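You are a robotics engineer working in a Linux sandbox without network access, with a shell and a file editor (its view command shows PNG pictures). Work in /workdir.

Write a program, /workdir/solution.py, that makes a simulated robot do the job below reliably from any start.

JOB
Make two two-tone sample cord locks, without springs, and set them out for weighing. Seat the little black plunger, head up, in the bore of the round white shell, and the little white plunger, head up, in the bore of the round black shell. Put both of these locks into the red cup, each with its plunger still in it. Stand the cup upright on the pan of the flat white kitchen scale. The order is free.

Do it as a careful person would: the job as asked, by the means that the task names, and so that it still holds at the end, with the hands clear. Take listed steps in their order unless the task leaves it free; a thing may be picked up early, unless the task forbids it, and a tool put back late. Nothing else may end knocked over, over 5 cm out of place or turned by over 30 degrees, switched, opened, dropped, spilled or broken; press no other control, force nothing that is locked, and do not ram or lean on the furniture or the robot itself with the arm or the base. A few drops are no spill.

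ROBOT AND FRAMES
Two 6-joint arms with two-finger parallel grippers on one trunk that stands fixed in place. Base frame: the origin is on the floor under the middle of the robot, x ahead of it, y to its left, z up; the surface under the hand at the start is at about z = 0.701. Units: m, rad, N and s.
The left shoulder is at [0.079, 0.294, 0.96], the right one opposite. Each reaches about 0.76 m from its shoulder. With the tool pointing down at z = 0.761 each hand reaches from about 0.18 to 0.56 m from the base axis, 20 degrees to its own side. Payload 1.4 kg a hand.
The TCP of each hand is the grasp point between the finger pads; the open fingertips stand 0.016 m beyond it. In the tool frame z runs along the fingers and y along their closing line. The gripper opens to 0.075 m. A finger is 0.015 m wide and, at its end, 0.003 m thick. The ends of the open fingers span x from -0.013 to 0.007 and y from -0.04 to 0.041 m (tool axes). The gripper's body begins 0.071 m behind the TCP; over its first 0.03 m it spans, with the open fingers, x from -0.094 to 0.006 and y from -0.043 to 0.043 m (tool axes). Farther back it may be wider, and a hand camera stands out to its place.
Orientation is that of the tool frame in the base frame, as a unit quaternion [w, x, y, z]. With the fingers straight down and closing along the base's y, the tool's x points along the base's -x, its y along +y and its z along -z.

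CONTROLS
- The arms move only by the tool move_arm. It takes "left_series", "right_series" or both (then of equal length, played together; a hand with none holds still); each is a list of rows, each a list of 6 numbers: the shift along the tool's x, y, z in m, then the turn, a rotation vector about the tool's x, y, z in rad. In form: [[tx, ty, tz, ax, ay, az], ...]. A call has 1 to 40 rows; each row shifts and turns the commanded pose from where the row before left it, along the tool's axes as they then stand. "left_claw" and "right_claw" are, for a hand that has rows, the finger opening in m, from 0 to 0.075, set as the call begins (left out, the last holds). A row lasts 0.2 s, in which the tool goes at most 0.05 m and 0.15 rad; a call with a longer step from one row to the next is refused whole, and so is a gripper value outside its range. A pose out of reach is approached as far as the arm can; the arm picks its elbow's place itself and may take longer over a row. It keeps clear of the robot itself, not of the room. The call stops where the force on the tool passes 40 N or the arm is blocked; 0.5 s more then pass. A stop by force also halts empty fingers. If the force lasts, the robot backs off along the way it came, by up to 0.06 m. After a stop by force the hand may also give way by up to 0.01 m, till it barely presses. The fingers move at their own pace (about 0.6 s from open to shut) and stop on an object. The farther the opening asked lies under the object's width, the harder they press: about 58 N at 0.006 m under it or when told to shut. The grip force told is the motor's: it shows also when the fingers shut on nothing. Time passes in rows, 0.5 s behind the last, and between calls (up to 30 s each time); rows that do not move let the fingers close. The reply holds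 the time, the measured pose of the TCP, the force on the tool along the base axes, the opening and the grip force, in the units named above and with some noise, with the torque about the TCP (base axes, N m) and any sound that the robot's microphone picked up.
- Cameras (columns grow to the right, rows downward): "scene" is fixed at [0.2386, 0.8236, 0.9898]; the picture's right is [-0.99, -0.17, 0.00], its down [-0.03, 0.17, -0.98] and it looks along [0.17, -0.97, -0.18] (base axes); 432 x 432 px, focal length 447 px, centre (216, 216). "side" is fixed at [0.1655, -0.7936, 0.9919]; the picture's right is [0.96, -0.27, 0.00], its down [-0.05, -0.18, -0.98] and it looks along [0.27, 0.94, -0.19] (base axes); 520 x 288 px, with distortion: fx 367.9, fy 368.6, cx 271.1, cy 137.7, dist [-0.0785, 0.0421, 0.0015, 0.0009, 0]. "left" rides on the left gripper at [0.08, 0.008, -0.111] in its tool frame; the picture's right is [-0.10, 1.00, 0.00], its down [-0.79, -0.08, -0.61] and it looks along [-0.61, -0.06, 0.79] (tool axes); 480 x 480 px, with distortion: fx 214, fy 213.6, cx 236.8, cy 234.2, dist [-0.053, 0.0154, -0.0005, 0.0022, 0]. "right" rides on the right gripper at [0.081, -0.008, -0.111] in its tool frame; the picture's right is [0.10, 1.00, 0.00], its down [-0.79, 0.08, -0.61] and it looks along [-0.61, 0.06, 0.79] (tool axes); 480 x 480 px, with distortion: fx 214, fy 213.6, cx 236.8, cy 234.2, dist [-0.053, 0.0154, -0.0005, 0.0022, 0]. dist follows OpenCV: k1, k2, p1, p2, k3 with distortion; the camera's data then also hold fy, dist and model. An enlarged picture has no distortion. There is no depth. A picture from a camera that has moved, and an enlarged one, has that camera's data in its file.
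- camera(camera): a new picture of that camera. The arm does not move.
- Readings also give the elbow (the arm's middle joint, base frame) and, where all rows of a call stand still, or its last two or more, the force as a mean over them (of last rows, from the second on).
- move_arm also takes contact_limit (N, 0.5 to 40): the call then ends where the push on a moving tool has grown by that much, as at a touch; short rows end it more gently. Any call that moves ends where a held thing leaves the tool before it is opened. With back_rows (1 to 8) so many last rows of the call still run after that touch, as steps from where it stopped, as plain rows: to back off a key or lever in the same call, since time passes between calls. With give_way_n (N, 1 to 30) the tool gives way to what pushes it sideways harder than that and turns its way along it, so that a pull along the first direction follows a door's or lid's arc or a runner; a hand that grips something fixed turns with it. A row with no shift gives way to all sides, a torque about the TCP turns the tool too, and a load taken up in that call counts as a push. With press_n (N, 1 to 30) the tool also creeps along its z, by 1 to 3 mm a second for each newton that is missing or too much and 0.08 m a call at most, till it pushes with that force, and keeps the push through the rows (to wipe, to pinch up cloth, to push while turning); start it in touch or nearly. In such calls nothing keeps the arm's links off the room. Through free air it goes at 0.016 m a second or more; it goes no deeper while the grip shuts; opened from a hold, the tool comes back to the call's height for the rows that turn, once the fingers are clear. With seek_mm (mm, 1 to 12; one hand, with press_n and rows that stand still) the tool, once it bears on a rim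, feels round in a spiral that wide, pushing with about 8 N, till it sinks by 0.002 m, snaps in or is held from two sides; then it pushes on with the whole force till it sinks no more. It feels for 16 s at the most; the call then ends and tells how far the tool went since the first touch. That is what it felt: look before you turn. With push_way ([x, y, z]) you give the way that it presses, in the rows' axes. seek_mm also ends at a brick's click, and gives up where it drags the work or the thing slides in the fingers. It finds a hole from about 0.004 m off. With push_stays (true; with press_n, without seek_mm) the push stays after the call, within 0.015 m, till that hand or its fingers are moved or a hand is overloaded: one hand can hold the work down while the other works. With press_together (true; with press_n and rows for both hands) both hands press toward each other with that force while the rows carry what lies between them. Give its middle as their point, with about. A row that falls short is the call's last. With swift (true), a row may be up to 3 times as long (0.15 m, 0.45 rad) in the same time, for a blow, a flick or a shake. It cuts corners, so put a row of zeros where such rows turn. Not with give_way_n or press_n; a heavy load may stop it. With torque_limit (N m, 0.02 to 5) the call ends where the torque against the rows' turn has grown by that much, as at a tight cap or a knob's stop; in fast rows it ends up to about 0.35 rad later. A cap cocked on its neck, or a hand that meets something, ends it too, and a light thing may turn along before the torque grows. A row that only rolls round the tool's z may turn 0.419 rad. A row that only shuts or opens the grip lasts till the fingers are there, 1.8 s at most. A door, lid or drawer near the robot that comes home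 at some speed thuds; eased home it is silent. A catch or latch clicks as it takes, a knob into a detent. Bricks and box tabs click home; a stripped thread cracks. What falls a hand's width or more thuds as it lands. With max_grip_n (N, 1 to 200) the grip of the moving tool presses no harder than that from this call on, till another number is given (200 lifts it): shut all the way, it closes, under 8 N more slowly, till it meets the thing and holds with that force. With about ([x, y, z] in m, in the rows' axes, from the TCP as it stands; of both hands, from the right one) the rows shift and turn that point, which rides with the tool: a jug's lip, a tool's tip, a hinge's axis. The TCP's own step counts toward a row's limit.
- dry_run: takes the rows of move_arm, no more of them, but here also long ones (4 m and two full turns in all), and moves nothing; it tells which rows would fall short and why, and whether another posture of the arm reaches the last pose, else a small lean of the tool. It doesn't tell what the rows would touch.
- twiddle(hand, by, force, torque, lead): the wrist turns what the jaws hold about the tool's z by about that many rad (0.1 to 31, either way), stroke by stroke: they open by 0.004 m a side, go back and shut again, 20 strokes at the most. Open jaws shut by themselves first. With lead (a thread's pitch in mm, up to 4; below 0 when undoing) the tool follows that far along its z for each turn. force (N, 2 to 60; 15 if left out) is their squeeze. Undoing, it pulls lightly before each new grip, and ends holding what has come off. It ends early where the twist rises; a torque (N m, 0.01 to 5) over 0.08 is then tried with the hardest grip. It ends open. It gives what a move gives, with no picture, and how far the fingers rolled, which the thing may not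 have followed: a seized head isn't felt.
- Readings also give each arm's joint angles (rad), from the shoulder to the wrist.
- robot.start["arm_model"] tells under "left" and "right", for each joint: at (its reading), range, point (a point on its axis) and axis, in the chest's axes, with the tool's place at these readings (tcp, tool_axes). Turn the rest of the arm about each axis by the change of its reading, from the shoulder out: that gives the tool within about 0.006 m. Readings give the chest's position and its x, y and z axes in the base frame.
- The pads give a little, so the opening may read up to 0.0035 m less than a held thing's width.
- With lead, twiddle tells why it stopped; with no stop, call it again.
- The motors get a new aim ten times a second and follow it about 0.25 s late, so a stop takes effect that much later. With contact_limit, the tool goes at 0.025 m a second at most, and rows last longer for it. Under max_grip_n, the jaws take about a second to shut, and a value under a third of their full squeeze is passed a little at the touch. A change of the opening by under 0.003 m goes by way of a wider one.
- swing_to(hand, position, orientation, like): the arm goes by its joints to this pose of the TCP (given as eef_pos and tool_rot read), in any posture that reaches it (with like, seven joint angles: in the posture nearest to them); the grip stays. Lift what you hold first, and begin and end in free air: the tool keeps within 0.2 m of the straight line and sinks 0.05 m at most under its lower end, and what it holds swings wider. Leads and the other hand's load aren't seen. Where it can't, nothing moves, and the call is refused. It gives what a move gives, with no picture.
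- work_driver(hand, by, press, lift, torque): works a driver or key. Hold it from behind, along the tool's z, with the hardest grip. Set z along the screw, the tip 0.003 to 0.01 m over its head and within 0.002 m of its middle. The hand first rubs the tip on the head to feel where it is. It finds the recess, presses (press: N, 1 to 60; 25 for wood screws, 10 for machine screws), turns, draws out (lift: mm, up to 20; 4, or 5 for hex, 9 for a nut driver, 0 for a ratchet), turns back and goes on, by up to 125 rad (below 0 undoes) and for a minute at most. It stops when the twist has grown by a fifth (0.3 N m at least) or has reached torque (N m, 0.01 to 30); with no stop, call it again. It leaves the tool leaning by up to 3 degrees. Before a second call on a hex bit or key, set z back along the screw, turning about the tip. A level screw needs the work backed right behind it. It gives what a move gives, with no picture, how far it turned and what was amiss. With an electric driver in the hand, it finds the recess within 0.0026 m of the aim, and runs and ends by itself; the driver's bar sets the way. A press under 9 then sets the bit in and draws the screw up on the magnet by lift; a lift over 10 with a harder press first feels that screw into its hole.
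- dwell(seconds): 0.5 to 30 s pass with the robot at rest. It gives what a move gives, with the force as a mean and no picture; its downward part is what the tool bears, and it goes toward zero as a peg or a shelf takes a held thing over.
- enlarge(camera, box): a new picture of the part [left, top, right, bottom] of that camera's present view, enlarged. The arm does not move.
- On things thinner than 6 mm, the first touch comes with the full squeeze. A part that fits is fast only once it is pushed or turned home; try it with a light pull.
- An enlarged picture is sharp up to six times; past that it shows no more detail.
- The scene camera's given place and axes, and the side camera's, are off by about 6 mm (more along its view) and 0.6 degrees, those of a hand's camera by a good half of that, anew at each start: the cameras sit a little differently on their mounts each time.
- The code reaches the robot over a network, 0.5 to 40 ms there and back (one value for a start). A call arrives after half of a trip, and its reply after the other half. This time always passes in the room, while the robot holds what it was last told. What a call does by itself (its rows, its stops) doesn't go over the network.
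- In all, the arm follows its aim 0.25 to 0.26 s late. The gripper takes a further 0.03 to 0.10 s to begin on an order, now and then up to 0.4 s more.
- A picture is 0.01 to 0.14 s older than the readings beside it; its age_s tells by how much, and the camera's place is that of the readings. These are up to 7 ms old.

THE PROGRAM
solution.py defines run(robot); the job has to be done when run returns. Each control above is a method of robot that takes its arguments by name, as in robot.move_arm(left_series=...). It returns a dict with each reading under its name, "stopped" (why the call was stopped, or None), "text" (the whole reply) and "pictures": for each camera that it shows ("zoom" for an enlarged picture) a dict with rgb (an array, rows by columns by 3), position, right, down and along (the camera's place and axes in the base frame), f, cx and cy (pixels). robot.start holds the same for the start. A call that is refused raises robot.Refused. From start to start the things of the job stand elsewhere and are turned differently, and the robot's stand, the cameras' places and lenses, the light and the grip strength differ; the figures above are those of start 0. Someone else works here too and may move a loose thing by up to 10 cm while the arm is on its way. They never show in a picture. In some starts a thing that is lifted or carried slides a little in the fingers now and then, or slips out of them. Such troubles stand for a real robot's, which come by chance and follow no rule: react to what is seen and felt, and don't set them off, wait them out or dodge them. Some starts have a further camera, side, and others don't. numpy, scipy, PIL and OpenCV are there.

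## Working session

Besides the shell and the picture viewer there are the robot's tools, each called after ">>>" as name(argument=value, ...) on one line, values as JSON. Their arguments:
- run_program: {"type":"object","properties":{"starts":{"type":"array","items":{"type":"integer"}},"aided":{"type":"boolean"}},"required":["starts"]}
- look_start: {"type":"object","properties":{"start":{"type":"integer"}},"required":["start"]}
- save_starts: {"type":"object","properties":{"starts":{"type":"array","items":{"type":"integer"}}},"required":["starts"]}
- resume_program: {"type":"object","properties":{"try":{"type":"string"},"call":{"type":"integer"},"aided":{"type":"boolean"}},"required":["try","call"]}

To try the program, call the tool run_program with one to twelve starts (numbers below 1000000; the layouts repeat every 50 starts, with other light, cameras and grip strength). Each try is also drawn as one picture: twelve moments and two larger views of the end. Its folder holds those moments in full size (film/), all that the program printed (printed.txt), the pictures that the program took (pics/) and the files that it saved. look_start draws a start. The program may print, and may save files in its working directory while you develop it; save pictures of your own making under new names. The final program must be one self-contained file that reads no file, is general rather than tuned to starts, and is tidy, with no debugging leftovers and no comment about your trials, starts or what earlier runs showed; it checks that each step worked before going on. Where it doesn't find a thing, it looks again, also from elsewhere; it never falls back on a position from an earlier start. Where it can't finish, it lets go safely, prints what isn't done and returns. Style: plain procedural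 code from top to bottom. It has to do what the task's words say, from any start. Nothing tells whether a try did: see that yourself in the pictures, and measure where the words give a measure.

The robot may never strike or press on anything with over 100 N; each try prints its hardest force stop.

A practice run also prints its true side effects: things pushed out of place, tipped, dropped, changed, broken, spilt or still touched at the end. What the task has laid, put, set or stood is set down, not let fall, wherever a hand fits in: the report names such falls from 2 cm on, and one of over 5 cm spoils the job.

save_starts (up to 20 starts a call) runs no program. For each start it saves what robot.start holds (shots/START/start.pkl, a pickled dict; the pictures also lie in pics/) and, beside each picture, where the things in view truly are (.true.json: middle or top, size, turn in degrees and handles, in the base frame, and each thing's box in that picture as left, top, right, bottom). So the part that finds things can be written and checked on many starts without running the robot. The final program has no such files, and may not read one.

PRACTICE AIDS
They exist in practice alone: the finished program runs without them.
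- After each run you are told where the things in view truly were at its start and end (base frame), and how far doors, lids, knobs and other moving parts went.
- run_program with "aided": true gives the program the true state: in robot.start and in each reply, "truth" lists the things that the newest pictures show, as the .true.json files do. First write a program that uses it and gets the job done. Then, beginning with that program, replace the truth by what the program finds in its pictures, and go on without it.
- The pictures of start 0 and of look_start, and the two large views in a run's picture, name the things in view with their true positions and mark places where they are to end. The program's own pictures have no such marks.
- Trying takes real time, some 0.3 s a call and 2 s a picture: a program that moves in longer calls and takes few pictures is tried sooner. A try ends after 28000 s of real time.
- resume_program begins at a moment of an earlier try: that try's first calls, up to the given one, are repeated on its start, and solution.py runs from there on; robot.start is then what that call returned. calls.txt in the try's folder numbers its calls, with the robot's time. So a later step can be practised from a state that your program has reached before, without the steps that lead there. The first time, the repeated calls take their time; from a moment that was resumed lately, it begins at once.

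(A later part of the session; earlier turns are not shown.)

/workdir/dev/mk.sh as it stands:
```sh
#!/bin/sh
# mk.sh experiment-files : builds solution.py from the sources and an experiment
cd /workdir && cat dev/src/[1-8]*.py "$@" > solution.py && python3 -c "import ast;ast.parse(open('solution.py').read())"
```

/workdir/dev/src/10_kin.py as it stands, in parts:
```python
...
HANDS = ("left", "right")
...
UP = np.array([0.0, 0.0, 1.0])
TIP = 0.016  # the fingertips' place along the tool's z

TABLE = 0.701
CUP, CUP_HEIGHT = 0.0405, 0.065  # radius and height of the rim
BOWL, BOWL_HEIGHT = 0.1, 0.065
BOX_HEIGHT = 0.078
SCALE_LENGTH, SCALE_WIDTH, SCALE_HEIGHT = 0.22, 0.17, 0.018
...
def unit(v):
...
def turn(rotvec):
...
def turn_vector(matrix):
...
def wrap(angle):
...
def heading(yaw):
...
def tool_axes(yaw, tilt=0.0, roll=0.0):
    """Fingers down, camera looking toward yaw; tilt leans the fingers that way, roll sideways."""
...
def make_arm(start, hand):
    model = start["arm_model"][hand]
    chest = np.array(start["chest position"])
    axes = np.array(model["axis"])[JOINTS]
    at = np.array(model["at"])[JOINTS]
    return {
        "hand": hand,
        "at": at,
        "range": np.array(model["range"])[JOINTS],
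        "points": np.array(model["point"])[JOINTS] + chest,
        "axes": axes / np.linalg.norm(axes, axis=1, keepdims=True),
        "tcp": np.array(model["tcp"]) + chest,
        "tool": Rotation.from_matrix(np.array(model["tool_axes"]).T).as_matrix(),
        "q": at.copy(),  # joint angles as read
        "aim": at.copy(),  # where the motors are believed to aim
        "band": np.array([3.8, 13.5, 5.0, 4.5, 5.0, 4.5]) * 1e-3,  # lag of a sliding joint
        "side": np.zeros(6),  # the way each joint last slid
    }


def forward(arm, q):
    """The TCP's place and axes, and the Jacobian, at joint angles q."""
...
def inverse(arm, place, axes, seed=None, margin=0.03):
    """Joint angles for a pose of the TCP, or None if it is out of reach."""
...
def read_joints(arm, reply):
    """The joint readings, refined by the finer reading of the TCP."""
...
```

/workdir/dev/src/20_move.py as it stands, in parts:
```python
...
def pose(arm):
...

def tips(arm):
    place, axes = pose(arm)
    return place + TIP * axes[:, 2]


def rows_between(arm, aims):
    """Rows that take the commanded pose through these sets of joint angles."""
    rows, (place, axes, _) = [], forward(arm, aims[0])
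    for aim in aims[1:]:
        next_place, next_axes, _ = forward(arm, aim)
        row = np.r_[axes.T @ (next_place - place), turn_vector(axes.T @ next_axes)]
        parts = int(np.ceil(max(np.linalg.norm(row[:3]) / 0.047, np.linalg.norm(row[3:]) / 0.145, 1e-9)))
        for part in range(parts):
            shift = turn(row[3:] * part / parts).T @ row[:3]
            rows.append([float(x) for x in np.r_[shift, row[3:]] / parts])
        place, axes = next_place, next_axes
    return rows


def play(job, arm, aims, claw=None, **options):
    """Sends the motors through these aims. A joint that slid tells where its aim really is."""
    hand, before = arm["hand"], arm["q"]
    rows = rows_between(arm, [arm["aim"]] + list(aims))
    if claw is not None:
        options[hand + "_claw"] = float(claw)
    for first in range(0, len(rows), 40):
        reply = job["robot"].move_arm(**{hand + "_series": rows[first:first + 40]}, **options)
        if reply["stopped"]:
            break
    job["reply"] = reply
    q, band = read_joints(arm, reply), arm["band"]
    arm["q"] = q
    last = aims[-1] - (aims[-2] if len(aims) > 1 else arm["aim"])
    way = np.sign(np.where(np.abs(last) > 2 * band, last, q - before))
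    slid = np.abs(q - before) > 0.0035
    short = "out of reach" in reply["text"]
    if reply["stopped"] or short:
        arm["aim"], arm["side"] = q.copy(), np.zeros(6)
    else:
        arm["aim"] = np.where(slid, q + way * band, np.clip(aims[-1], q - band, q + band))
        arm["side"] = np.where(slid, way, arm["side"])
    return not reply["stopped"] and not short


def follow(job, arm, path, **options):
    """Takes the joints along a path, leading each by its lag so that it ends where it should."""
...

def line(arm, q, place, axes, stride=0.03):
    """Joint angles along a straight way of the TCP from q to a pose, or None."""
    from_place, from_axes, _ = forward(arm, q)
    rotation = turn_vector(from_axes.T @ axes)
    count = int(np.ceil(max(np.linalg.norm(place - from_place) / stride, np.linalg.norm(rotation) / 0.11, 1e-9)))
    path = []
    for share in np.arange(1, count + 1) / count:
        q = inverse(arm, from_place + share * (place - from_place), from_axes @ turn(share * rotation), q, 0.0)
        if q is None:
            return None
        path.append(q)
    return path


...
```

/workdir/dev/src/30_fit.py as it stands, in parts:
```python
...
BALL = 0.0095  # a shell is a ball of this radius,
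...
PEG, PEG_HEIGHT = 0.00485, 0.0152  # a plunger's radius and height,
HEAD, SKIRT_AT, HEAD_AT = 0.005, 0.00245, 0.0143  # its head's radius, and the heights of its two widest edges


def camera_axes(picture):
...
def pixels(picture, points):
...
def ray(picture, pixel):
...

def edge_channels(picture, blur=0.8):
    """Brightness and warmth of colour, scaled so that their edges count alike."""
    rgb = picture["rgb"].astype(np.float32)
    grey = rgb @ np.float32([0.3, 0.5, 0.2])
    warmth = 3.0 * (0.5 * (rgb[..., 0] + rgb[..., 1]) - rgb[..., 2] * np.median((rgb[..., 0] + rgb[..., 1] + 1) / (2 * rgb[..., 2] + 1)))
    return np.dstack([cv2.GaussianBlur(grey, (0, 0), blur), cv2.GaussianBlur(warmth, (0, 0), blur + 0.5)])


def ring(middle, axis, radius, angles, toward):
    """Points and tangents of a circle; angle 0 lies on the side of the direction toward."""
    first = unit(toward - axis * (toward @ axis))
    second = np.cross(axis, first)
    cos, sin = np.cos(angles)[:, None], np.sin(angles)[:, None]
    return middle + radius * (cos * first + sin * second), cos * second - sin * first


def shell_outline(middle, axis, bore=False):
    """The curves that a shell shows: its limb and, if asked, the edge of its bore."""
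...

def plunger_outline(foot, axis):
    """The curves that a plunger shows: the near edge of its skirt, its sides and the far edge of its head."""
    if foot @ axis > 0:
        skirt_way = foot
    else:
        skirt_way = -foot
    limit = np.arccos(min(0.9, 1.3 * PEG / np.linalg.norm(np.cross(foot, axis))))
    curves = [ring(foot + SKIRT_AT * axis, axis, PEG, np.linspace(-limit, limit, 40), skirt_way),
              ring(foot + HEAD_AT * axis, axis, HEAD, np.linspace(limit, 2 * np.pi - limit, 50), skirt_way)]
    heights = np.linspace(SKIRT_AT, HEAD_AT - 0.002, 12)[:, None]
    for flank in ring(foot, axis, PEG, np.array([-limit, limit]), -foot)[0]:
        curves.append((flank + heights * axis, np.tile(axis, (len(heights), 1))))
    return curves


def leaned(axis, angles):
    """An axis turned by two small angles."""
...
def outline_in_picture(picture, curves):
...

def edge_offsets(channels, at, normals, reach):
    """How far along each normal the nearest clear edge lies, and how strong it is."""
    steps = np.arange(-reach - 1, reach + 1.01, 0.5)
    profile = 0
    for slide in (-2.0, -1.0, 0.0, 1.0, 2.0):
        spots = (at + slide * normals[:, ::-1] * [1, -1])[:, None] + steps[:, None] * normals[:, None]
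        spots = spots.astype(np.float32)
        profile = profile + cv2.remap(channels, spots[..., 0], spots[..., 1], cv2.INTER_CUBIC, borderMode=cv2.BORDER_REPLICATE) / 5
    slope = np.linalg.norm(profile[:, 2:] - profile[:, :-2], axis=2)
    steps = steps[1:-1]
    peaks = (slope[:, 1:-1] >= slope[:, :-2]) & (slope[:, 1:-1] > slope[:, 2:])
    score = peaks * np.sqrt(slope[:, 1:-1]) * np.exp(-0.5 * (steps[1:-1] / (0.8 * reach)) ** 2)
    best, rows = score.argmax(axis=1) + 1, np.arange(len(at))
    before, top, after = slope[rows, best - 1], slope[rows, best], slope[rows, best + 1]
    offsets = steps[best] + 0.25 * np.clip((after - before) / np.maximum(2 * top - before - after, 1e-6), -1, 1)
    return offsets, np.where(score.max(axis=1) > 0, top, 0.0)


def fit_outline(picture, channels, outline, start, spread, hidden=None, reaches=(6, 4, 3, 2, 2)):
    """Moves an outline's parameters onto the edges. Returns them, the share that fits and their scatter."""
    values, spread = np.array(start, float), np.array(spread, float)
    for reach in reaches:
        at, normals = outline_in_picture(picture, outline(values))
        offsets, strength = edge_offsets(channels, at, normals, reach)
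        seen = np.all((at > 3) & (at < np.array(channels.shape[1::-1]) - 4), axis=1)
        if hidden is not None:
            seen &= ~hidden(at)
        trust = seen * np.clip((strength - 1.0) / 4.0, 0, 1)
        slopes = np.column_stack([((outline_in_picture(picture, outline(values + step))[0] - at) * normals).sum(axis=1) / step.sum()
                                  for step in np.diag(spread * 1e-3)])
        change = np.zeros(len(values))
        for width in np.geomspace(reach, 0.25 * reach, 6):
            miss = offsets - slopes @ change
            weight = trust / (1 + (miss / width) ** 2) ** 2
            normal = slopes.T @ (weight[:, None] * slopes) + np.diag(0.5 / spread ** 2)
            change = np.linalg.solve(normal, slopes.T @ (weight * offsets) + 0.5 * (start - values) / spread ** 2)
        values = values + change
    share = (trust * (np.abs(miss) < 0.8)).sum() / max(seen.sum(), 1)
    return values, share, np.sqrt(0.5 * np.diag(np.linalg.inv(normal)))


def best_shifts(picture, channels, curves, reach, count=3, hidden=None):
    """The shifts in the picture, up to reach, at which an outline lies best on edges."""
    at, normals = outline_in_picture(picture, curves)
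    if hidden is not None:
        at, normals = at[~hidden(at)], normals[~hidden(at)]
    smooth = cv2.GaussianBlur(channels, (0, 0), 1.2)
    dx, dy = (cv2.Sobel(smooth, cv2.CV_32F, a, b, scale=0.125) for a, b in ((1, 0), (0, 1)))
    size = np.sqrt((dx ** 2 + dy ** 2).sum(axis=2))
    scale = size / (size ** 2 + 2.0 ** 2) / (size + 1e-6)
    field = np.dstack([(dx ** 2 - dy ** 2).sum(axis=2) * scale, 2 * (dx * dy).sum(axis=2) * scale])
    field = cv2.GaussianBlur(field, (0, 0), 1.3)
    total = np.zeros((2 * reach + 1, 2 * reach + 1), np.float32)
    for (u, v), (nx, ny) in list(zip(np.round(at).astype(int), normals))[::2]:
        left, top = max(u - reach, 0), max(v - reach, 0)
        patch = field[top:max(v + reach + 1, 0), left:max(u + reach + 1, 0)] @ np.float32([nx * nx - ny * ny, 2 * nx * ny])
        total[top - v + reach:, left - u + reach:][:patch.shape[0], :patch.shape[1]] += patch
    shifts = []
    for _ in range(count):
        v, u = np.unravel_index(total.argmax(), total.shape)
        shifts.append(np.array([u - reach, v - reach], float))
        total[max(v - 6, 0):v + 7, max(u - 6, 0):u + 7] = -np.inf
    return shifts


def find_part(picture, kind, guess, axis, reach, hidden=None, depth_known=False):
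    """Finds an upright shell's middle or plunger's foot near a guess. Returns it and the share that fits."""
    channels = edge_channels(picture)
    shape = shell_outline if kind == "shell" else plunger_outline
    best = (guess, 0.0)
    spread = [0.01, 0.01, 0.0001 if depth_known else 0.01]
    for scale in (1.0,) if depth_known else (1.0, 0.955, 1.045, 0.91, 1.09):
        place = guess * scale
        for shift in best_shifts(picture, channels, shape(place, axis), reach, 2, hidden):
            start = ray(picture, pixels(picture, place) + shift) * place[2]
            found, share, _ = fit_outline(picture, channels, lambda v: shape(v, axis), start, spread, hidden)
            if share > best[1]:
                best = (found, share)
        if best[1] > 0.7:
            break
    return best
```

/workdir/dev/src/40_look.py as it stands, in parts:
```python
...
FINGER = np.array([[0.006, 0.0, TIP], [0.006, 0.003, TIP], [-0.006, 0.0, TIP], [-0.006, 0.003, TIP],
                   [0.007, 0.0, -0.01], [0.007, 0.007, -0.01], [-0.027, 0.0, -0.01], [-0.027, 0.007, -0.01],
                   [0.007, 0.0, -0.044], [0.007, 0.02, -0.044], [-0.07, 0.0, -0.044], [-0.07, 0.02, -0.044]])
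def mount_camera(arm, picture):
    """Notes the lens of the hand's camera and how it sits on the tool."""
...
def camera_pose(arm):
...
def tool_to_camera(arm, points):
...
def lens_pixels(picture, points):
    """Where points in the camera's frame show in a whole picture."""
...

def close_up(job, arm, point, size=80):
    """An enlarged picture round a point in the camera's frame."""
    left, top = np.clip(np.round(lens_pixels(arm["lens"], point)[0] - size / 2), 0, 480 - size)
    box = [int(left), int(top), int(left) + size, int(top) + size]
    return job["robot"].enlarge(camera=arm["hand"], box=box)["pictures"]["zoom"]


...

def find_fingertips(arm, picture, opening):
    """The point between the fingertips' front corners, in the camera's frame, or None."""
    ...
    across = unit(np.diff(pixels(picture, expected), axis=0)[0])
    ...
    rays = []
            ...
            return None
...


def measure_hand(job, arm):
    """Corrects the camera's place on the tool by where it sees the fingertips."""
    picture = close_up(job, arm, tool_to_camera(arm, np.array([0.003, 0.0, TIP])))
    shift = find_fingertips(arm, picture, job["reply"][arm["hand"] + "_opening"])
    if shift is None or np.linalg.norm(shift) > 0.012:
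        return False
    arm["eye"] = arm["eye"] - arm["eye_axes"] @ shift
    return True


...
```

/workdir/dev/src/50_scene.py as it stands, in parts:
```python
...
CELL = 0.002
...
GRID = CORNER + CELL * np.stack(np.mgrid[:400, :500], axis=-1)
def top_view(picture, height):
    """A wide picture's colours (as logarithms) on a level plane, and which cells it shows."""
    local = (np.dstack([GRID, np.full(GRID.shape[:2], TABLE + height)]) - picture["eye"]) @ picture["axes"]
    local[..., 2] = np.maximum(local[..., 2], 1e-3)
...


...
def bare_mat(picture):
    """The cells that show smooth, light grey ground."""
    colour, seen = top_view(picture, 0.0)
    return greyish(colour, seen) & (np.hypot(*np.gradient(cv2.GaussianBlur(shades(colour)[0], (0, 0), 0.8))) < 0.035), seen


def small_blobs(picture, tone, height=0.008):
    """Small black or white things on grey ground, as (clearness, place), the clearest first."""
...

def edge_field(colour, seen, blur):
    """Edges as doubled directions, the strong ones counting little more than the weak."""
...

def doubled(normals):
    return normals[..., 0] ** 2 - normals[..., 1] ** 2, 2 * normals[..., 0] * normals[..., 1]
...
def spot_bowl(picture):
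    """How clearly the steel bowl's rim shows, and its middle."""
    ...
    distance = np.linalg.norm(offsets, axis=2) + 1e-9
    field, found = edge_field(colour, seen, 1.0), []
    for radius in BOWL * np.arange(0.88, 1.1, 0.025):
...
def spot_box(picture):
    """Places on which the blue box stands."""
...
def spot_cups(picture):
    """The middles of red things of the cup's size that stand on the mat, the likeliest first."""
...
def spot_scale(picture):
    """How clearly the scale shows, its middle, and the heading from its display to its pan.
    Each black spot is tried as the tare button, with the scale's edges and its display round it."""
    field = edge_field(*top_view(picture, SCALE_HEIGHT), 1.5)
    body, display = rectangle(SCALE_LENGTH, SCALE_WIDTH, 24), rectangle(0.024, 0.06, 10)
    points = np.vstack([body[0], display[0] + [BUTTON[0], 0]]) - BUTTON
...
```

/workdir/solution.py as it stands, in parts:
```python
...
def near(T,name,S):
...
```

```bash
cd /workdir; cp -r dev/src dev/src_old; python3 - <<'E'
p='/workdir/dev/src/20_move.py';s=open(p).read()
a=s.index('def tips(arm)');b=s.index('def rows_between')
s=s[:a]+'''def stance(arm):
    """The fingertips' place and the tool's yaw, tilt and roll, as six numbers."""
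    place, axes = pose(arm)
    yaw, roll, pitch = Rotation.from_matrix(axes @ np.diag([-1.0, 1.0, -1.0])).as_euler("ZXY")
    return np.r_[place + TIP * axes[:, 2], yaw, -pitch, roll]


def stance_pose(target):
    axes = tool_axes(*target[3:])
    return target[:3] - TIP * axes[:, 2], axes


def shifted(target, shift):
    return target + np.r_[shift, 0, 0, 0]


'''+s[b:]
a=s.index('def line(')
s=s[:a]+'''def glide(arm, targets, stride=0.03):
    """Joint angles along straight ways from stance to stance, or None if out of reach."""
    path, q, last = [], arm["q"], stance(arm)
    for target in targets:
        step = target - last
        count = int(np.ceil(max(np.linalg.norm(step[:3]) / stride, np.linalg.norm(step[3:]) / 0.11, 1e-9)))
        for share in np.arange(1, count + 1) / count:
            q = inverse(arm, *stance_pose(last + share * step), q, 0.0)
            if q is None:
                return None
            path.append(q)
        last = target
    return path


def go(job, arm, *targets, stride=0.03, **options):
    path = glide(arm, targets, stride)
    return path is not None and follow(job, arm, path, **options)


def sweep(arm, start, end):
    """Joint angles along the straight way in joint space."""
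    (p0, r0, _), (p1, r1, _) = forward(arm, start), forward(arm, end)
    count = max(np.linalg.norm(p1 - p0) / 0.035, np.linalg.norm(turn_vector(r0.T @ r1)) / 0.11, np.abs(end - start).max() / 0.15)
    count = int(np.ceil(count + 1e-9))
    return [start + (end - start) * step / count for step in range(1, count + 1)]


def stand_still(job, arm, rows, **options):
    """Rows without a step, for the fingers to move or for the arm's own pressing and seeking."""
    job["reply"] = job["robot"].move_arm(**{arm["hand"] + "_series": [[0.0] * 6] * rows}, **options)
    arm["q"] = read_joints(arm, job["reply"])
    arm["aim"] = np.clip(arm["aim"], arm["q"] - arm["band"], arm["q"] + arm["band"])


def opening_of(job, arm):
    return job["reply"][arm["hand"] + "_opening"]


def press_down(job, arm, up, force, rows, **options):
    """Creeps down until the tool bears on something."""
    stand_still(job, arm, rows, press_n=force, push_way=[float(x) for x in -up @ pose(arm)[1]], **options)


def open_fingers(job, arm, opening):
    stand_still(job, arm, 3, **{arm["hand"] + "_claw": opening})
    arm["load"] = np.zeros((0, 4))


def shut_fingers(job, arm, force):
    """Shuts the fingers until they press, and tells how far apart they stay."""
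    for _ in range(3):
        stand_still(job, arm, 6, max_grip_n=force, **{arm["hand"] + "_claw": 0.0})
        if job["reply"][arm["hand"] + "_grip_force"] > 0.6 * force:
            break
    return opening_of(job, arm)
'''
open(p,'w').write(s)
p='/workdir/dev/src/10_kin.py';s=open(p).read()
s=s.replace('''        "side": np.zeros(6),  # the way each joint last slid
''','''        "load": np.zeros((0, 4)),  # what the hand holds, as balls in the tool's frame
        "measured": False,
        "parked": False,
''')
open(p,'w').write(s)
p='/workdir/dev/src/20_move.py';s=open(p).read()
s=s.replace('''        arm["aim"], arm["side"] = q.copy(), np.zeros(6)''','''        arm["aim"] = q.copy()''').replace('''        arm["side"] = np.where(slid, way, arm["side"])
''','').replace('''    arm["q"] = q
    last''','''    arm["q"], arm["parked"] = q, False
    last''')
open(p,'w').write(s)

p='/workdir/dev/src/40_look.py';s=open(p).read()
a=s.index('def close_up');b=s.index('def find_fingertips')
s=s[:a]+'''def enlarged(job, arm, box):
    picture = job["robot"].enlarge(camera=arm["hand"], box=box)["pictures"]["zoom"]
    picture["eye"], picture["axes"] = camera_pose(arm)
    picture["open"] = ~finger_cover(arm, picture, opening_of(job, arm))
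    return picture


def close_up(job, arm, point, size=80):
    """An enlarged picture round a point in the camera's frame."""
    left, top = np.clip(np.round(lens_pixels(arm["lens"], point)[0] - size / 2), 0, 480 - size)
    return enlarged(job, arm, [int(left), int(top), int(left) + size, int(top) + size])


def wide_view(job, arm):
    picture = enlarged(job, arm, [0, 0, 480, 480])
    picture["open"][295:] = False  # the gripper's body
    picture["open"] = ndimage.binary_erosion(picture["open"], iterations=3 if arm["measured"] else 9)
    return picture


def in_camera(picture, place):
    return (place - picture["eye"]) @ picture["axes"]


def in_room(picture, point):
    return picture["eye"] + picture["axes"] @ point


def hull_mask(picture, at, margin=4):
    mask = np.zeros(picture["rgb"].shape[:2], np.uint8)
    cv2.fillConvexPoly(mask, cv2.convexHull(np.round(at).astype(np.int32)), 1)
    return cv2.dilate(mask, np.ones((2 * margin + 1,) * 2, np.uint8)) > 0


def finger_cover(arm, picture, opening):
    """The pixels that lie behind the fingers."""
    corners = FINGER + [0, opening / 2, 0]
    return np.any([hull_mask(picture, pixels(picture, tool_to_camera(arm, corners * [1, side, 1]))) for side in (-1, 1)], axis=0)


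'''+s[b:]
a=s.index('def measure_hand')
s=s[:a]+'''def measure_hand(job, arm):
    """Corrects the camera's place on the tool by where it sees the open, empty fingertips."""
    picture = close_up(job, arm, tool_to_camera(arm, np.array([0.003, 0.0, TIP])))
    shift = find_fingertips(arm, picture, opening_of(job, arm))
    if shift is not None and np.linalg.norm(shift) < 0.012:
        arm["eye"], arm["measured"] = arm["eye"] - arm["eye_axes"] @ shift, True
    return arm["measured"]
'''
open(p,'w').write(s)

p='/workdir/dev/src/30_fit.py';s=open(p).read()
s=s.replace('''def fit_outline(picture, channels, outline, start, spread, hidden=None, reaches=(6, 4, 3, 2, 2)):''','''def in_sight(picture, at):
    """Which of these pixels lie in the picture and aren't hidden."""
    across, down = np.clip(np.round(at).astype(int), 0, 479).T
    return np.all((at > 3) & (at < 476), axis=1) & picture["open"][down, across]


def fit_outline(picture, outline, start, spread, reaches=(6, 4, 3, 2, 2)):''')
s=s.replace('''Returns them, the share that fits and their scatter.''','''Returns them and the share of it that fits.''')
s=s.replace('''edge_offsets(channels, at, normals, reach)
        seen = np.all((at > 3) & (at < np.array(channels.shape[1::-1]) - 4), axis=1)
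        if hidden is not None:
            seen &= ~hidden(at)
''','''edge_offsets(edge_channels(picture), at, normals, reach)
        seen = in_sight(picture, at)
''')
s=s.replace('''    share = (trust * (np.abs(miss) < 0.8)).sum() / max(seen.sum(), 1)
    return values, share, np.sqrt(0.5 * np.diag(np.linalg.inv(normal)))''','''    return values, (trust * (np.abs(miss) < 0.8)).sum() / max(seen.sum(), 0.3 * len(seen))''')
a=s.index('def edge_channels');b=s.index('def ring')
s=s[:a]+'''def edge_channels(picture):
    """Brightness and warmth of colour, scaled so that their edges count alike."""
    if "channels" not in picture:
        red, green, blue = np.moveaxis(picture["rgb"].astype(np.float32), -1, 0)
        grey = 0.3 * red + 0.5 * green + 0.2 * blue
        warmth = 3.0 * (0.5 * (red + green) - blue * np.median((red + green + 1) / (2 * blue + 1)))
        picture["channels"] = np.dstack([cv2.GaussianBlur(grey, (0, 0), 0.8), cv2.GaussianBlur(warmth, (0, 0), 1.3)])
    return picture["channels"]


'''+s[b:]
s=s.replace('''def best_shifts(picture, channels, curves, reach, count=3, hidden=None):''','''def best_shifts(picture, curves, reach, count):''')
s=s.replace('''    if hidden is not None:
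        at, normals = at[~hidden(at)], normals[~hidden(at)]
    smooth = cv2.GaussianBlur(channels, (0, 0), 1.2)
    dx, dy = (cv2.Sobel(smooth, cv2.CV_32F, a, b, scale=0.125) for a, b in ((1, 0), (0, 1)))
    size = np.sqrt((dx ** 2 + dy ** 2).sum(axis=2))
    scale = size / (size ** 2 + 2.0 ** 2) / (size + 1e-6)
    field = np.dstack([(dx ** 2 - dy ** 2).sum(axis=2) * scale, 2 * (dx * dy).sum(axis=2) * scale])
    field = cv2.GaussianBlur(field, (0, 0), 1.3)
''','''    if "field" not in picture:
        smooth = cv2.GaussianBlur(edge_channels(picture), (0, 0), 1.2)
        dy, dx = np.gradient(smooth, axis=(0, 1))
        picture["field"] = np.dstack(edge_field(dx, dy, picture["open"], 2.0, 1.3))
    field = picture["field"]
''')
s=s.replace('def best_shifts(','''def edge_field(dx, dy, seen, clear, blur):
    """Edges as doubled directions; those that are stronger than clear count little more for it."""
    scale = seen / ((dx ** 2 + dy ** 2).sum(axis=2) + clear ** 2)
    return [cv2.GaussianBlur(np.float32(part.sum(axis=2) * scale), (0, 0), blur) for part in (dx ** 2 - dy ** 2, 2 * dx * dy)]


def best_shifts(''')
a=s.index('def find_part')
s=s[:a]+'''def find_outline(picture, shape, guess, reach, sizes=(1.0, 0.955, 1.045, 0.91, 1.09)):
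    """Finds a shape, a function of its place, within reach (m) of a guess. Returns the place and the share that fits."""
    best = (guess, 0.0)
    spread = [0.01, 0.01, 0.01 if len(sizes) > 1 else 0.0001]
    for size in sizes:
        place = guess * size
        for shift in best_shifts(picture, shape(place), int(reach * picture["f"] / place[2]), 2):
            start = ray(picture, pixels(picture, place) + shift) * place[2]
            best = max(best, fit_outline(picture, shape, start, spread), key=lambda found: found[1])
        if best[1] > 0.7:
            break
    return best
'''
s=s.replace('''def plunger_outline(foot, axis):
    """The curves that a plunger shows: the near edge of its skirt, its sides and the far edge of its head."""
''','''def plunger_outline(middle, axis):
    """The curves that a plunger shows: the near edge of its skirt, its sides and the far edge of its head."""
    foot = middle - PEG_HEIGHT / 2 * axis
''')
open(p,'w').write(s)

p='/workdir/dev/src/50_scene.py';s=open(p).read()
a=s.index('def edge_field');b=s.index('def doubled')
s=s[:a]+s[b:]
s=s.replace("edge_field(colour, seen, 1.0), []","edge_field(*np.gradient(colour, axis=(0, 1)), seen, 0.04, 1.0), []")
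s=s.replace("    field = edge_field(*top_view(picture, SCALE_HEIGHT), 1.5)\n","    colour, seen = top_view(picture, SCALE_HEIGHT)\n    field = edge_field(*np.gradient(colour, axis=(0, 1)), seen, 0.04, 1.5)\n")
s=s.replace("(np.dstack([GRID, np.full(GRID.shape[:2], TABLE + height)]) - picture[\"eye\"]) @ picture[\"axes\"]","in_camera(picture, np.dstack([GRID, np.full(GRID.shape[:2], TABLE + height)]))")
s=s.replace(" < 0.035), seen"," < 0.035)")
open(p,'w').write(s)
E
cat > dev/src/15_dbg.py <<'E'
import pickle, time
np.set_printoptions(linewidth=200,suppress=True,precision=2)
TRACE=[]
def trace(kind,picture,curves):
    at,_=outline_in_picture(picture,curves)
    at=at[in_sight(picture,at)]
    if TRACE and TRACE[-1]['picture']['rgb'] is picture['rgb']: TRACE[-1]['at']=np.vstack([TRACE[-1]['at'],at]);TRACE[-1]['kind']+=' '+kind
    else: TRACE.append(dict(kind=kind,picture={k:v for k,v in picture.items() if k not in('field','channels')},at=at))
def dump():
    pickle.dump(TRACE,open('trace.pkl','wb'))
def log(job,*a):
    print('%5.1f #%d'%(job['reply']['clock'],len(TRACE)-1),*[('%.3f'%x if isinstance(x,float) else x) for x in a],file=open('log.txt','a'))
def truth(job,arm,label=''):
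    if 'truth' not in job['robot'].start: return
    T=job['robot'].camera(camera=arm['hand'])['truth']
    log(job,'  TRUTH',label,*['%s%s/%s'%(t['name'].split()[-1][:2],np.round(np.array(t['centre'])*1000).astype(int).tolist(),t['tilt']) for t in T if t['name'] in('cord lock plunger','cord lock shell','red cup for rejects')])
E
cat > dev/src/55_measure.py <<'E'


# ---------------------------------------------------------------- measuring things from near by

def samples(picture, at):
    """Brightness at those of these pixels that are in sight."""
    at = at[in_sight(picture, at)]
    return ndimage.map_coordinates(edge_channels(picture)[..., 0], at.T[::-1], order=1) if len(at) else np.zeros(1)


def tone_at(picture, inside, middle):
    """Whether the thing that has these points is black or white, against the ground round its middle."""
    around = ring(middle, unit(middle), 0.017, np.arange(0, 6.28, 0.1), UP)[0]
    ground = np.percentile(samples(picture, pixels(picture, around)), 70)
    return "black" if np.median(samples(picture, pixels(picture, inside))) < 0.45 * ground else "white"


def measure_shell(picture, guess, up, reach):
    """A shell near a guess: its middle, its axis, its tone, and how far out the head of a plunger in it stands."""
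    axis = up @ picture["axes"]
    middle, share = find_outline(picture, lambda place: shell_outline(place, axis), in_camera(picture, guess), reach)
    if share < 0.5:
        trace("no shell %.2f" % share, picture, shell_outline(middle, axis))
        return None
    tone = tone_at(picture, ring(middle, unit(middle), 0.8 * BALL, np.linspace(-2, 2, 40), -axis)[0], middle)
    filled = tone != tone_at(picture, ring(middle + SEATED * axis, axis, 0.003, np.linspace(-1.5, 1.5, 20), middle)[0], middle)
    part = {"kind": "shell", "tone": tone, "place": in_room(picture, middle), "up": up, "head": None, "share": share}
    if filled:
        head = lambda v: [ring(middle + v[0] * leaned(axis, v[1:]), axis, HEAD, np.linspace(1.2, 2 * np.pi - 1.2, 60), -middle)]
        fits = [fit_outline(picture, head, [height, 0, 0], [0.003, 0.06, 0.06], (8, 5, 3, 2)) for height in SEATED + np.arange(0, 0.011, 0.0015)]
        values, part["share"] = max(fits, key=lambda fit: fit[1] + 12 * fit[0][0])
        part["head"] = values[0]
        trace("lock %.1f" % (1000 * values[0]), picture, shell_outline(middle, axis) + head(values))
    else:
        outline = lambda v: shell_outline(v[:3], leaned(axis, v[3:]), True)
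        values, part["share"] = fit_outline(picture, outline, np.r_[middle, 0, 0], [0.01] * 3 + [0.07] * 2)
        part.update(place=in_room(picture, values[:3]), up=picture["axes"] @ leaned(axis, values[3:]))
        trace("%s %.2f" % (tone, part["share"]), picture, outline(values))
    return part


def measure_plunger(picture, guess, up, reach):
    """A plunger near a guess: its middle, its axis and its tone."""
    axis = up @ picture["axes"]
    middle, _ = find_outline(picture, lambda place: plunger_outline(place, axis), in_camera(picture, guess), reach)
    outline = lambda v: plunger_outline(v[:3], leaned(axis, v[3:]))
    values, share = fit_outline(picture, outline, np.r_[middle, 0, 0], [0.01] * 3 + [0.07] * 2)
    tone = tone_at(picture, ring(values[:3], unit(middle), 0.003, np.arange(0, 6.28, 0.2), axis)[0], middle)
    trace("%s %.2f" % (tone, share), picture, outline(values))
    if share < 0.45:
        return None
    return {"kind": "plunger", "tone": tone, "place": in_room(picture, values[:3]), "up": picture["axes"] @ leaned(axis, values[3:]), "share": share}


def examine(job, arm, place):
    """Takes a close look at a blob, and tells which part it is."""
    eye, axes = camera_pose(arm)
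    picture = close_up(job, arm, (place - eye) @ axes)
    part = measure_shell(picture, place, UP, 0.007) or measure_plunger(picture, place, UP, 0.005)
    if part:
        part["range"] = np.linalg.norm(part["place"] - eye)
    return part


def look_again(job, arm, part, reach=0.008):
    """Measures a part anew where it was just seen."""
    eye, axes = camera_pose(arm)
    picture = close_up(job, arm, (part["place"] - eye) @ axes)
    found = (measure_shell if part["kind"] == "shell" else measure_plunger)(picture, part["place"], part["up"], reach)
    if found is None or found["tone"] != part["tone"]:
        return False
    part.update(found)
    return True


def held_axis(values):
    return unit(np.array([np.tan(values[3]), 0.0, -1.0]))


def measure_held(job, arm, held):
    """Measures a held plunger anew: its middle in the tool's frame and its lean between the fingers."""
    picture = close_up(job, arm, tool_to_camera(arm, held[:3]))
    outline = lambda v: plunger_outline(tool_to_camera(arm, v[:3]), held_axis(v) @ arm["eye_axes"])
    values, share = fit_outline(picture, outline, held, [0.002, 0.0007, 0.002, 0.1], (12, 8, 5, 3, 2, 2))
    trace("held %.2f" % share, picture, outline(values))
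    return values, share


def measure_cup(job, arm, guess):
    """The middle of the cup's rim and its axis, or None."""
    eye, axes = camera_pose(arm)
    middle, axis = (guess - eye) @ axes, UP @ axes
    picture = close_up(job, arm, middle, int(np.clip(3.2 * CUP * arm["lens"]["f"] * np.linalg.norm(middle) / middle[2] ** 2, 80, 400)))
    rim = lambda place, axis: [ring(place, axis, CUP, np.linspace(0, 2 * np.pi, 200, endpoint=False), -place)]
    middle, _ = find_outline(picture, lambda place: rim(place, axis), middle, 0.012, (1.0, 0.96, 1.04, 0.92, 1.08))
    outline = lambda v: rim(v[:3], leaned(axis, v[3:]))
    values, share = fit_outline(picture, outline, np.r_[middle, 0, 0], [0.01] * 3 + [0.05] * 2, (14, 10, 6, 4, 3, 2))
    trace("cup %.2f" % share, picture, outline(values))
    return {"place": in_room(picture, values[:3]), "up": axes @ leaned(axis, values[3:]), "share": share} if share > 0.35 else None
E
cat > dev/src/60_plan.py <<'E'


# ---------------------------------------------------------------- choosing stances and ways

# The hand as balls (x, y, z, radius) in the tool's frame; a finger's y counts from its pad.
FINGER_BALLS = np.array([[0.0, 0.002, 0.01, 0.007], [-0.008, 0.003, -0.008, 0.014], [-0.005, 0.01, -0.03, 0.013],
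                         [-0.035, 0.008, -0.033, 0.015], [-0.004, 0.018, -0.048, 0.013], [-0.04, 0.018, -0.05, 0.013],
                         [-0.08, 0.018, -0.052, 0.013]])
BODY_BALLS = np.array([[-0.008, 0.03, -0.08, 0.015], [-0.045, 0.03, -0.08, 0.015], [-0.08, 0.03, -0.08, 0.015],
                       [-0.03, 0.0, -0.135, 0.048], [0.05, 0.0, -0.13, 0.012], [0.094, 0.004, -0.127, 0.016]])
BEAM_FRONT, BEAM_TOP = 0.158, 0.868  # the robot's own cross beam


def hand_balls(opening):
    half = np.vstack([FINGER_BALLS + [0, opening / 2, 0, 0], BODY_BALLS])
    return np.vstack([half, half * [1, -1, 1, 1]])


def obstacles(job, *skip):
    """What stands on the table, as upright cylinders (x, y, radius, height), but for the named things."""
    things = [job["bowls"], job["box"]]
    things += [[[*part["place"][:2], 0.011, 0.02]] for name, part in job["parts"].items() if name not in skip]
    if job["cup"] is not None and "cup" not in skip:
        things.append([[*job["cup"]["place"][:2], CUP + 0.002, CUP_HEIGHT]])
    if job["scale"] is not None and "scale" not in skip:
        for along in np.linspace(-0.07, 0.07, 4):
            things += [[[*(job["scale"]["middle"] + turn([0, 0, job["scale"]["yaw"]]) @ [along, across, 0])[:2], 0.045, SCALE_HEIGHT + 0.002]]
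                       for across in (-0.045, 0.0, 0.045)]
    return np.vstack(things)


def clearance(place, axes, balls, things):
    """How far the hand is from the things and the table, and how far from the robot's beam."""
    middles, radii = place + balls[:, :3] @ axes.T, balls[:, 3]
    aside = np.linalg.norm(middles[:, None, :2] - things[:, :2], axis=2) - things[:, 2]
    above = middles[:, 2:] - TABLE - things[:, 3]
    gaps = np.hypot(np.maximum(aside, 0), np.maximum(above, 0)) + np.minimum(np.maximum(aside, above), 0) - radii[:, None]
    table = (middles[:, 2] - TABLE - radii)[balls[:, 2] < -0.04].min()
    beam = np.hypot(np.maximum(middles[:, 0] - BEAM_FRONT, 0), np.maximum(middles[:, 2] - BEAM_TOP, 0)) - radii
    return min(gaps.min(initial=1.0), table), beam.min()


def bearing(arm, place):
    away = place - arm["points"][0]
    return np.arctan2(away[1], away[0])


def stance_cost(arm, target, balls, things, rise=0.04):
    """How awkward a stance is: near other things, near the arm's limits, or turned far from the arm's plane."""
    place, axes = stance_pose(target)
    room, beam = clearance(place, axes, balls, things)
    if room < 0.004 or beam < 0.003:
        return np.inf
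    q = inverse(arm, place, axes, margin=0.08)
    if q is None or inverse(arm, place + rise * UP, axes, q) is None:
        return np.inf
    crowded = 4 * max(0, 1 - room / 0.03) ** 2 + 3 * max(0, 1 - beam / 0.02) ** 2
    return crowded + 3 * max(0, 1.45 - q[2]) ** 2 + 3 * max(0, q[2] - 2.4) ** 2 + 0.4 * wrap(target[3] - bearing(arm, place)) ** 2


def best_stance(arm, point, tilt, things, opening=0.03, roll=0.0):
    """The least awkward stance with the fingertips at a point, as (cost, stance)."""
    balls = hand_balls(opening)
    targets = [np.r_[point, bearing(arm, point) + offset, tilt, roll] for offset in np.arange(-1.8, 1.81, 0.15)]
    return min(((stance_cost(arm, target, balls, things), target) for target in targets), key=lambda choice: choice[0])


def free_spot(job, arms, radius, near, *skip):
    """A place on the bare mat, away from other things, that these arms reach with ease."""
    things, places = obstacles(job, *skip), GRID[::5, ::5].reshape(-1, 2)
    bare = (ndimage.distance_transform_edt(job["bare"]) * CELL)[::5, ::5].ravel() - radius
    gaps = (np.linalg.norm(places[:, None] - things[:, :2], axis=2) - things[:, 2] - 0.6 * things[:, 3]).min(axis=1) - radius
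    cost = 4 * np.maximum(0, 1 - bare / 0.025) ** 2 + 4 * np.maximum(0, 1 - gaps / 0.05) ** 2
    cost += (np.maximum(0, 0.34 - places[:, 0]) / 0.05) ** 2 + np.linalg.norm(places - near[:2], axis=1)
    for arm in arms:
        cost += ((np.linalg.norm(places - arm["points"][0][:2], axis=1) - 0.35) / 0.1) ** 2
    return np.r_[places[cost.argmin()], TABLE]


def travel(job, arm, target, *skip, **options):
    """Takes the hand to a stance by the lowest way that is clear; an empty hand goes high."""
    here, things = stance(arm), obstacles(job, *skip)
    balls = np.vstack([hand_balls(max(opening_of(job, arm), options.get("claw", 0.0))), arm["load"]])
    needed = np.min([(0.022, 0.02), clearance(*stance_pose(here), balls, things), clearance(*stance_pose(target), balls, things)], axis=0) - 0.003
    lowest = 0.0 if len(arm["load"]) or np.linalg.norm((target - here)[:3]) < 0.08 else 0.1
    for height in np.arange(lowest, 0.21, 0.02):
        ends = [np.r_[end[:2], max(end[2], TABLE + height), end[3:]] for end in (here, target)]
        middle = (ends[0] + ends[1]) / 2
        for via in ([], [np.r_[max(middle[0], 0.35), middle[1:]]]):
            path = glide(arm, [ends[0], *via, ends[1], target])
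            if path is not None and all(np.all(clearance(*forward(arm, q)[:2], balls, things) >= needed) for q in path):
                return follow(job, arm, path, **options)
    log(job, "NO WAY", here, target)
    return False


def swing(job, arm, target, **options):
    """Lifts the empty hand and takes it by its joints to a stance high over the table."""
    here = stance(arm)
    for out in (0.0, 0.04, 0.08):
        lift = glide(arm, [np.r_[here[:2] - out * heading(bearing(arm, here[:3]))[:2], max(here[2], TABLE + 0.17), here[3:]]])
        if lift is not None:
            break
    path = lift or [arm["q"]]
    return follow(job, arm, path + sweep(arm, path[-1], inverse(arm, *stance_pose(target))), **options)


def park(job, arm):
    side = np.sign(arm["points"][0][1])
    if not arm["parked"]:
        arm["parked"] = swing(job, arm, np.array([0.3, 0.4 * side, 0.95, 0.3 * side, 0.0, 0.0]))


def take_turn(job, arm):
    """Gets the other arm out of the way."""
    for other in job["arms"]:
        if other is not arm:
            park(job, other)
E
cat > dev/src/65_search.py <<'E'


# ---------------------------------------------------------------- searching

# Stances from which a hand looks over the table: x, y toward its own side, z, yaw toward its own side, tilt.
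OUTLOOKS = [(0.46, 0.15, 0.91, 0.0, 0.5), (0.33, 0.14, 0.91, 0.0, 0.0)]
FURTHER_OUTLOOKS = [(0.4, 0.0, 0.86, -0.5, 0.1), (0.33, 0.22, 0.85, -1.2, 0.1), (0.5, 0.05, 0.88, -0.4, 0.45), (0.42, 0.3, 0.88, 0.2, 0.1)]


def on_other_thing(job, place):
    things = obstacles(job, *job["parts"])
    return np.any(np.linalg.norm(things[:, :2] - place[:2], axis=1) < things[:, 2] - 0.012)


def note_large_things(job, picture):
    """Notes the bowl, the box, the scale and the bare mat, as far as a wide picture shows them."""
    job["bare"] |= bare_mat(picture)
    job["box"] = np.vstack([job["box"]] + [[*place, 0.012, BOX_HEIGHT] for place in spot_box(picture)])
    score, middle, _ = spot_bowl(picture)
    if score > 0.4:
        job["bowls"] = np.vstack([job["bowls"], [*middle, BOWL + 0.003, BOWL_HEIGHT]])
    score, middle, yaw = spot_scale(picture)
    log(job, "bowl", job["bowls"][-1:, :2], "scale", score, middle, yaw)
    if score > (0.25 if job["scale"] is None else job["scale"]["score"]):
        job["scale"] = {"score": score, "middle": middle, "yaw": yaw}


def note_cup(job, arm, picture):
    for _, guess in spot_cups(picture)[:2]:
        cup = measure_cup(job, arm, guess)
        log(job, "cup", guess * 1000, cup and (cup["place"] * 1000, cup["up"] * 57, round(cup["share"], 2)))
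        if cup and abs(cup["place"][2] - guess[2]) < 0.04:
            job["cup"] = cup
            return True
    return False


def note_parts(job, arm, picture, wanted, near=None):
    """Looks for the wanted parts among the blobs of a wide picture, and returns those that it finds."""
    blobs = [(clearness, place) for tone in {tone for _, tone in wanted} for clearness, place in small_blobs(picture, tone)
             if clearness > 0.5 and not on_other_thing(job, place)]
    if near is not None:
        blobs = [(clearness + 3 * (np.linalg.norm(place - near) < 0.04), place) for clearness, place in blobs if np.linalg.norm(place - near) < 0.16]
    found, tried = {}, []
    for _, place in sorted(blobs, key=lambda blob: -blob[0]):
        if len(tried) >= 3 + len(wanted) or all(name in found for name in wanted):
            break
        if any(np.linalg.norm(place - other) < 0.008 for other in tried):
            continue
        tried.append(place)
        part = examine(job, arm, place)
        log(job, "blob", place * 1000, part and (part["kind"], part["tone"], part["place"] * 1000, round(part["share"], 2), part.get("head")))
        if part and (part["kind"], part["tone"]) in wanted:
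            found.setdefault((part["kind"], part["tone"]), part)
    job["parts"].update(found)
    return found


def look_over(job, arm, outlook):
    side = np.sign(arm["points"][0][1])
    x, y, z, yaw, tilt = outlook
    take_turn(job, arm)
    swing(job, arm, np.array([x, y * side, z, yaw * side, tilt, 0.0]), claw=0.075)
    return wide_view(job, arm)


def survey(job):
    """Looks over the whole table with both hands."""
    for arm in job["arms"][::-1]:
        for outlook in OUTLOOKS:
            picture = look_over(job, arm, outlook)
            note_large_things(job, picture)
            note_cup(job, arm, picture)
            wanted = [name for name in PARTS if name not in job["parts"]]
            if wanted:
                note_parts(job, arm, picture, wanted)


def search(job, name):
    """Looks for a part, the cup or the scale from one outlook after the other."""
    job["parts"].pop(name, None)
    for outlooks in (OUTLOOKS[::-1], FURTHER_OUTLOOKS):
        for arm in sorted(job["arms"], key=lambda arm: arm["parked"]):
            for outlook in outlooks:
                picture = look_over(job, arm, outlook)
                if name == "scale":
                    note_large_things(job, picture)
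                    if job["scale"] is not None:
                        return True
                elif note_cup(job, arm, picture) if name == "cup" else note_parts(job, arm, picture, [name]):
                    return True
    return False
E
python3 - <<'E'
p='/workdir/dev/src/30_fit.py';s=open(p).read()
s=s.replace("heights of its two widest edges\n","heights of its two widest edges\nSEATED = 0.0088  # how far from the shell's middle the head's edge of a seated plunger lies\n")
open(p,'w').write(s)
p='/workdir/dev/src/10_kin.py';s=open(p).read()
s=s.replace("\nTABLE = 0.701\n",'''
OTHER = {"black": "white", "white": "black"}
PARTS = [(kind, tone) for kind in ("shell", "plunger") for tone in OTHER]

TABLE = 0.701
''')
open(p,'w').write(s)
E
cat > dev/exp_a.py <<'E'
def start_job(robot):
    job = {"robot": robot, "reply": robot.start, "arms": [make_arm(robot.start, hand) for hand in HANDS], "parts": {},
           "cup": None, "scale": None, "bowls": np.zeros((0, 4)), "box": np.zeros((0, 4)), "bare": np.zeros(GRID.shape[:2], bool)}
    for arm in job["arms"]:
        mount_camera(arm, robot.start["pictures"][arm["hand"]])
    return job
def run(robot):
    job=start_job(robot)
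    try:
        survey(job)
        for n in PARTS:
            if n not in job['parts']: log(job,'SEARCH',n);search(job,n)
        log(job,'RESULT',{k:(1000*v['place']).round() for k,v in job['parts'].items()})
        pickle.dump({k:v for k,v in job.items() if k!='robot'},open('job.pkl','wb'))
    finally: dump()
E
dev/mk.sh dev/exp_a.py; python3 -m pyflakes solution.py 2>/dev/null | head
```

```text
(no output)
```

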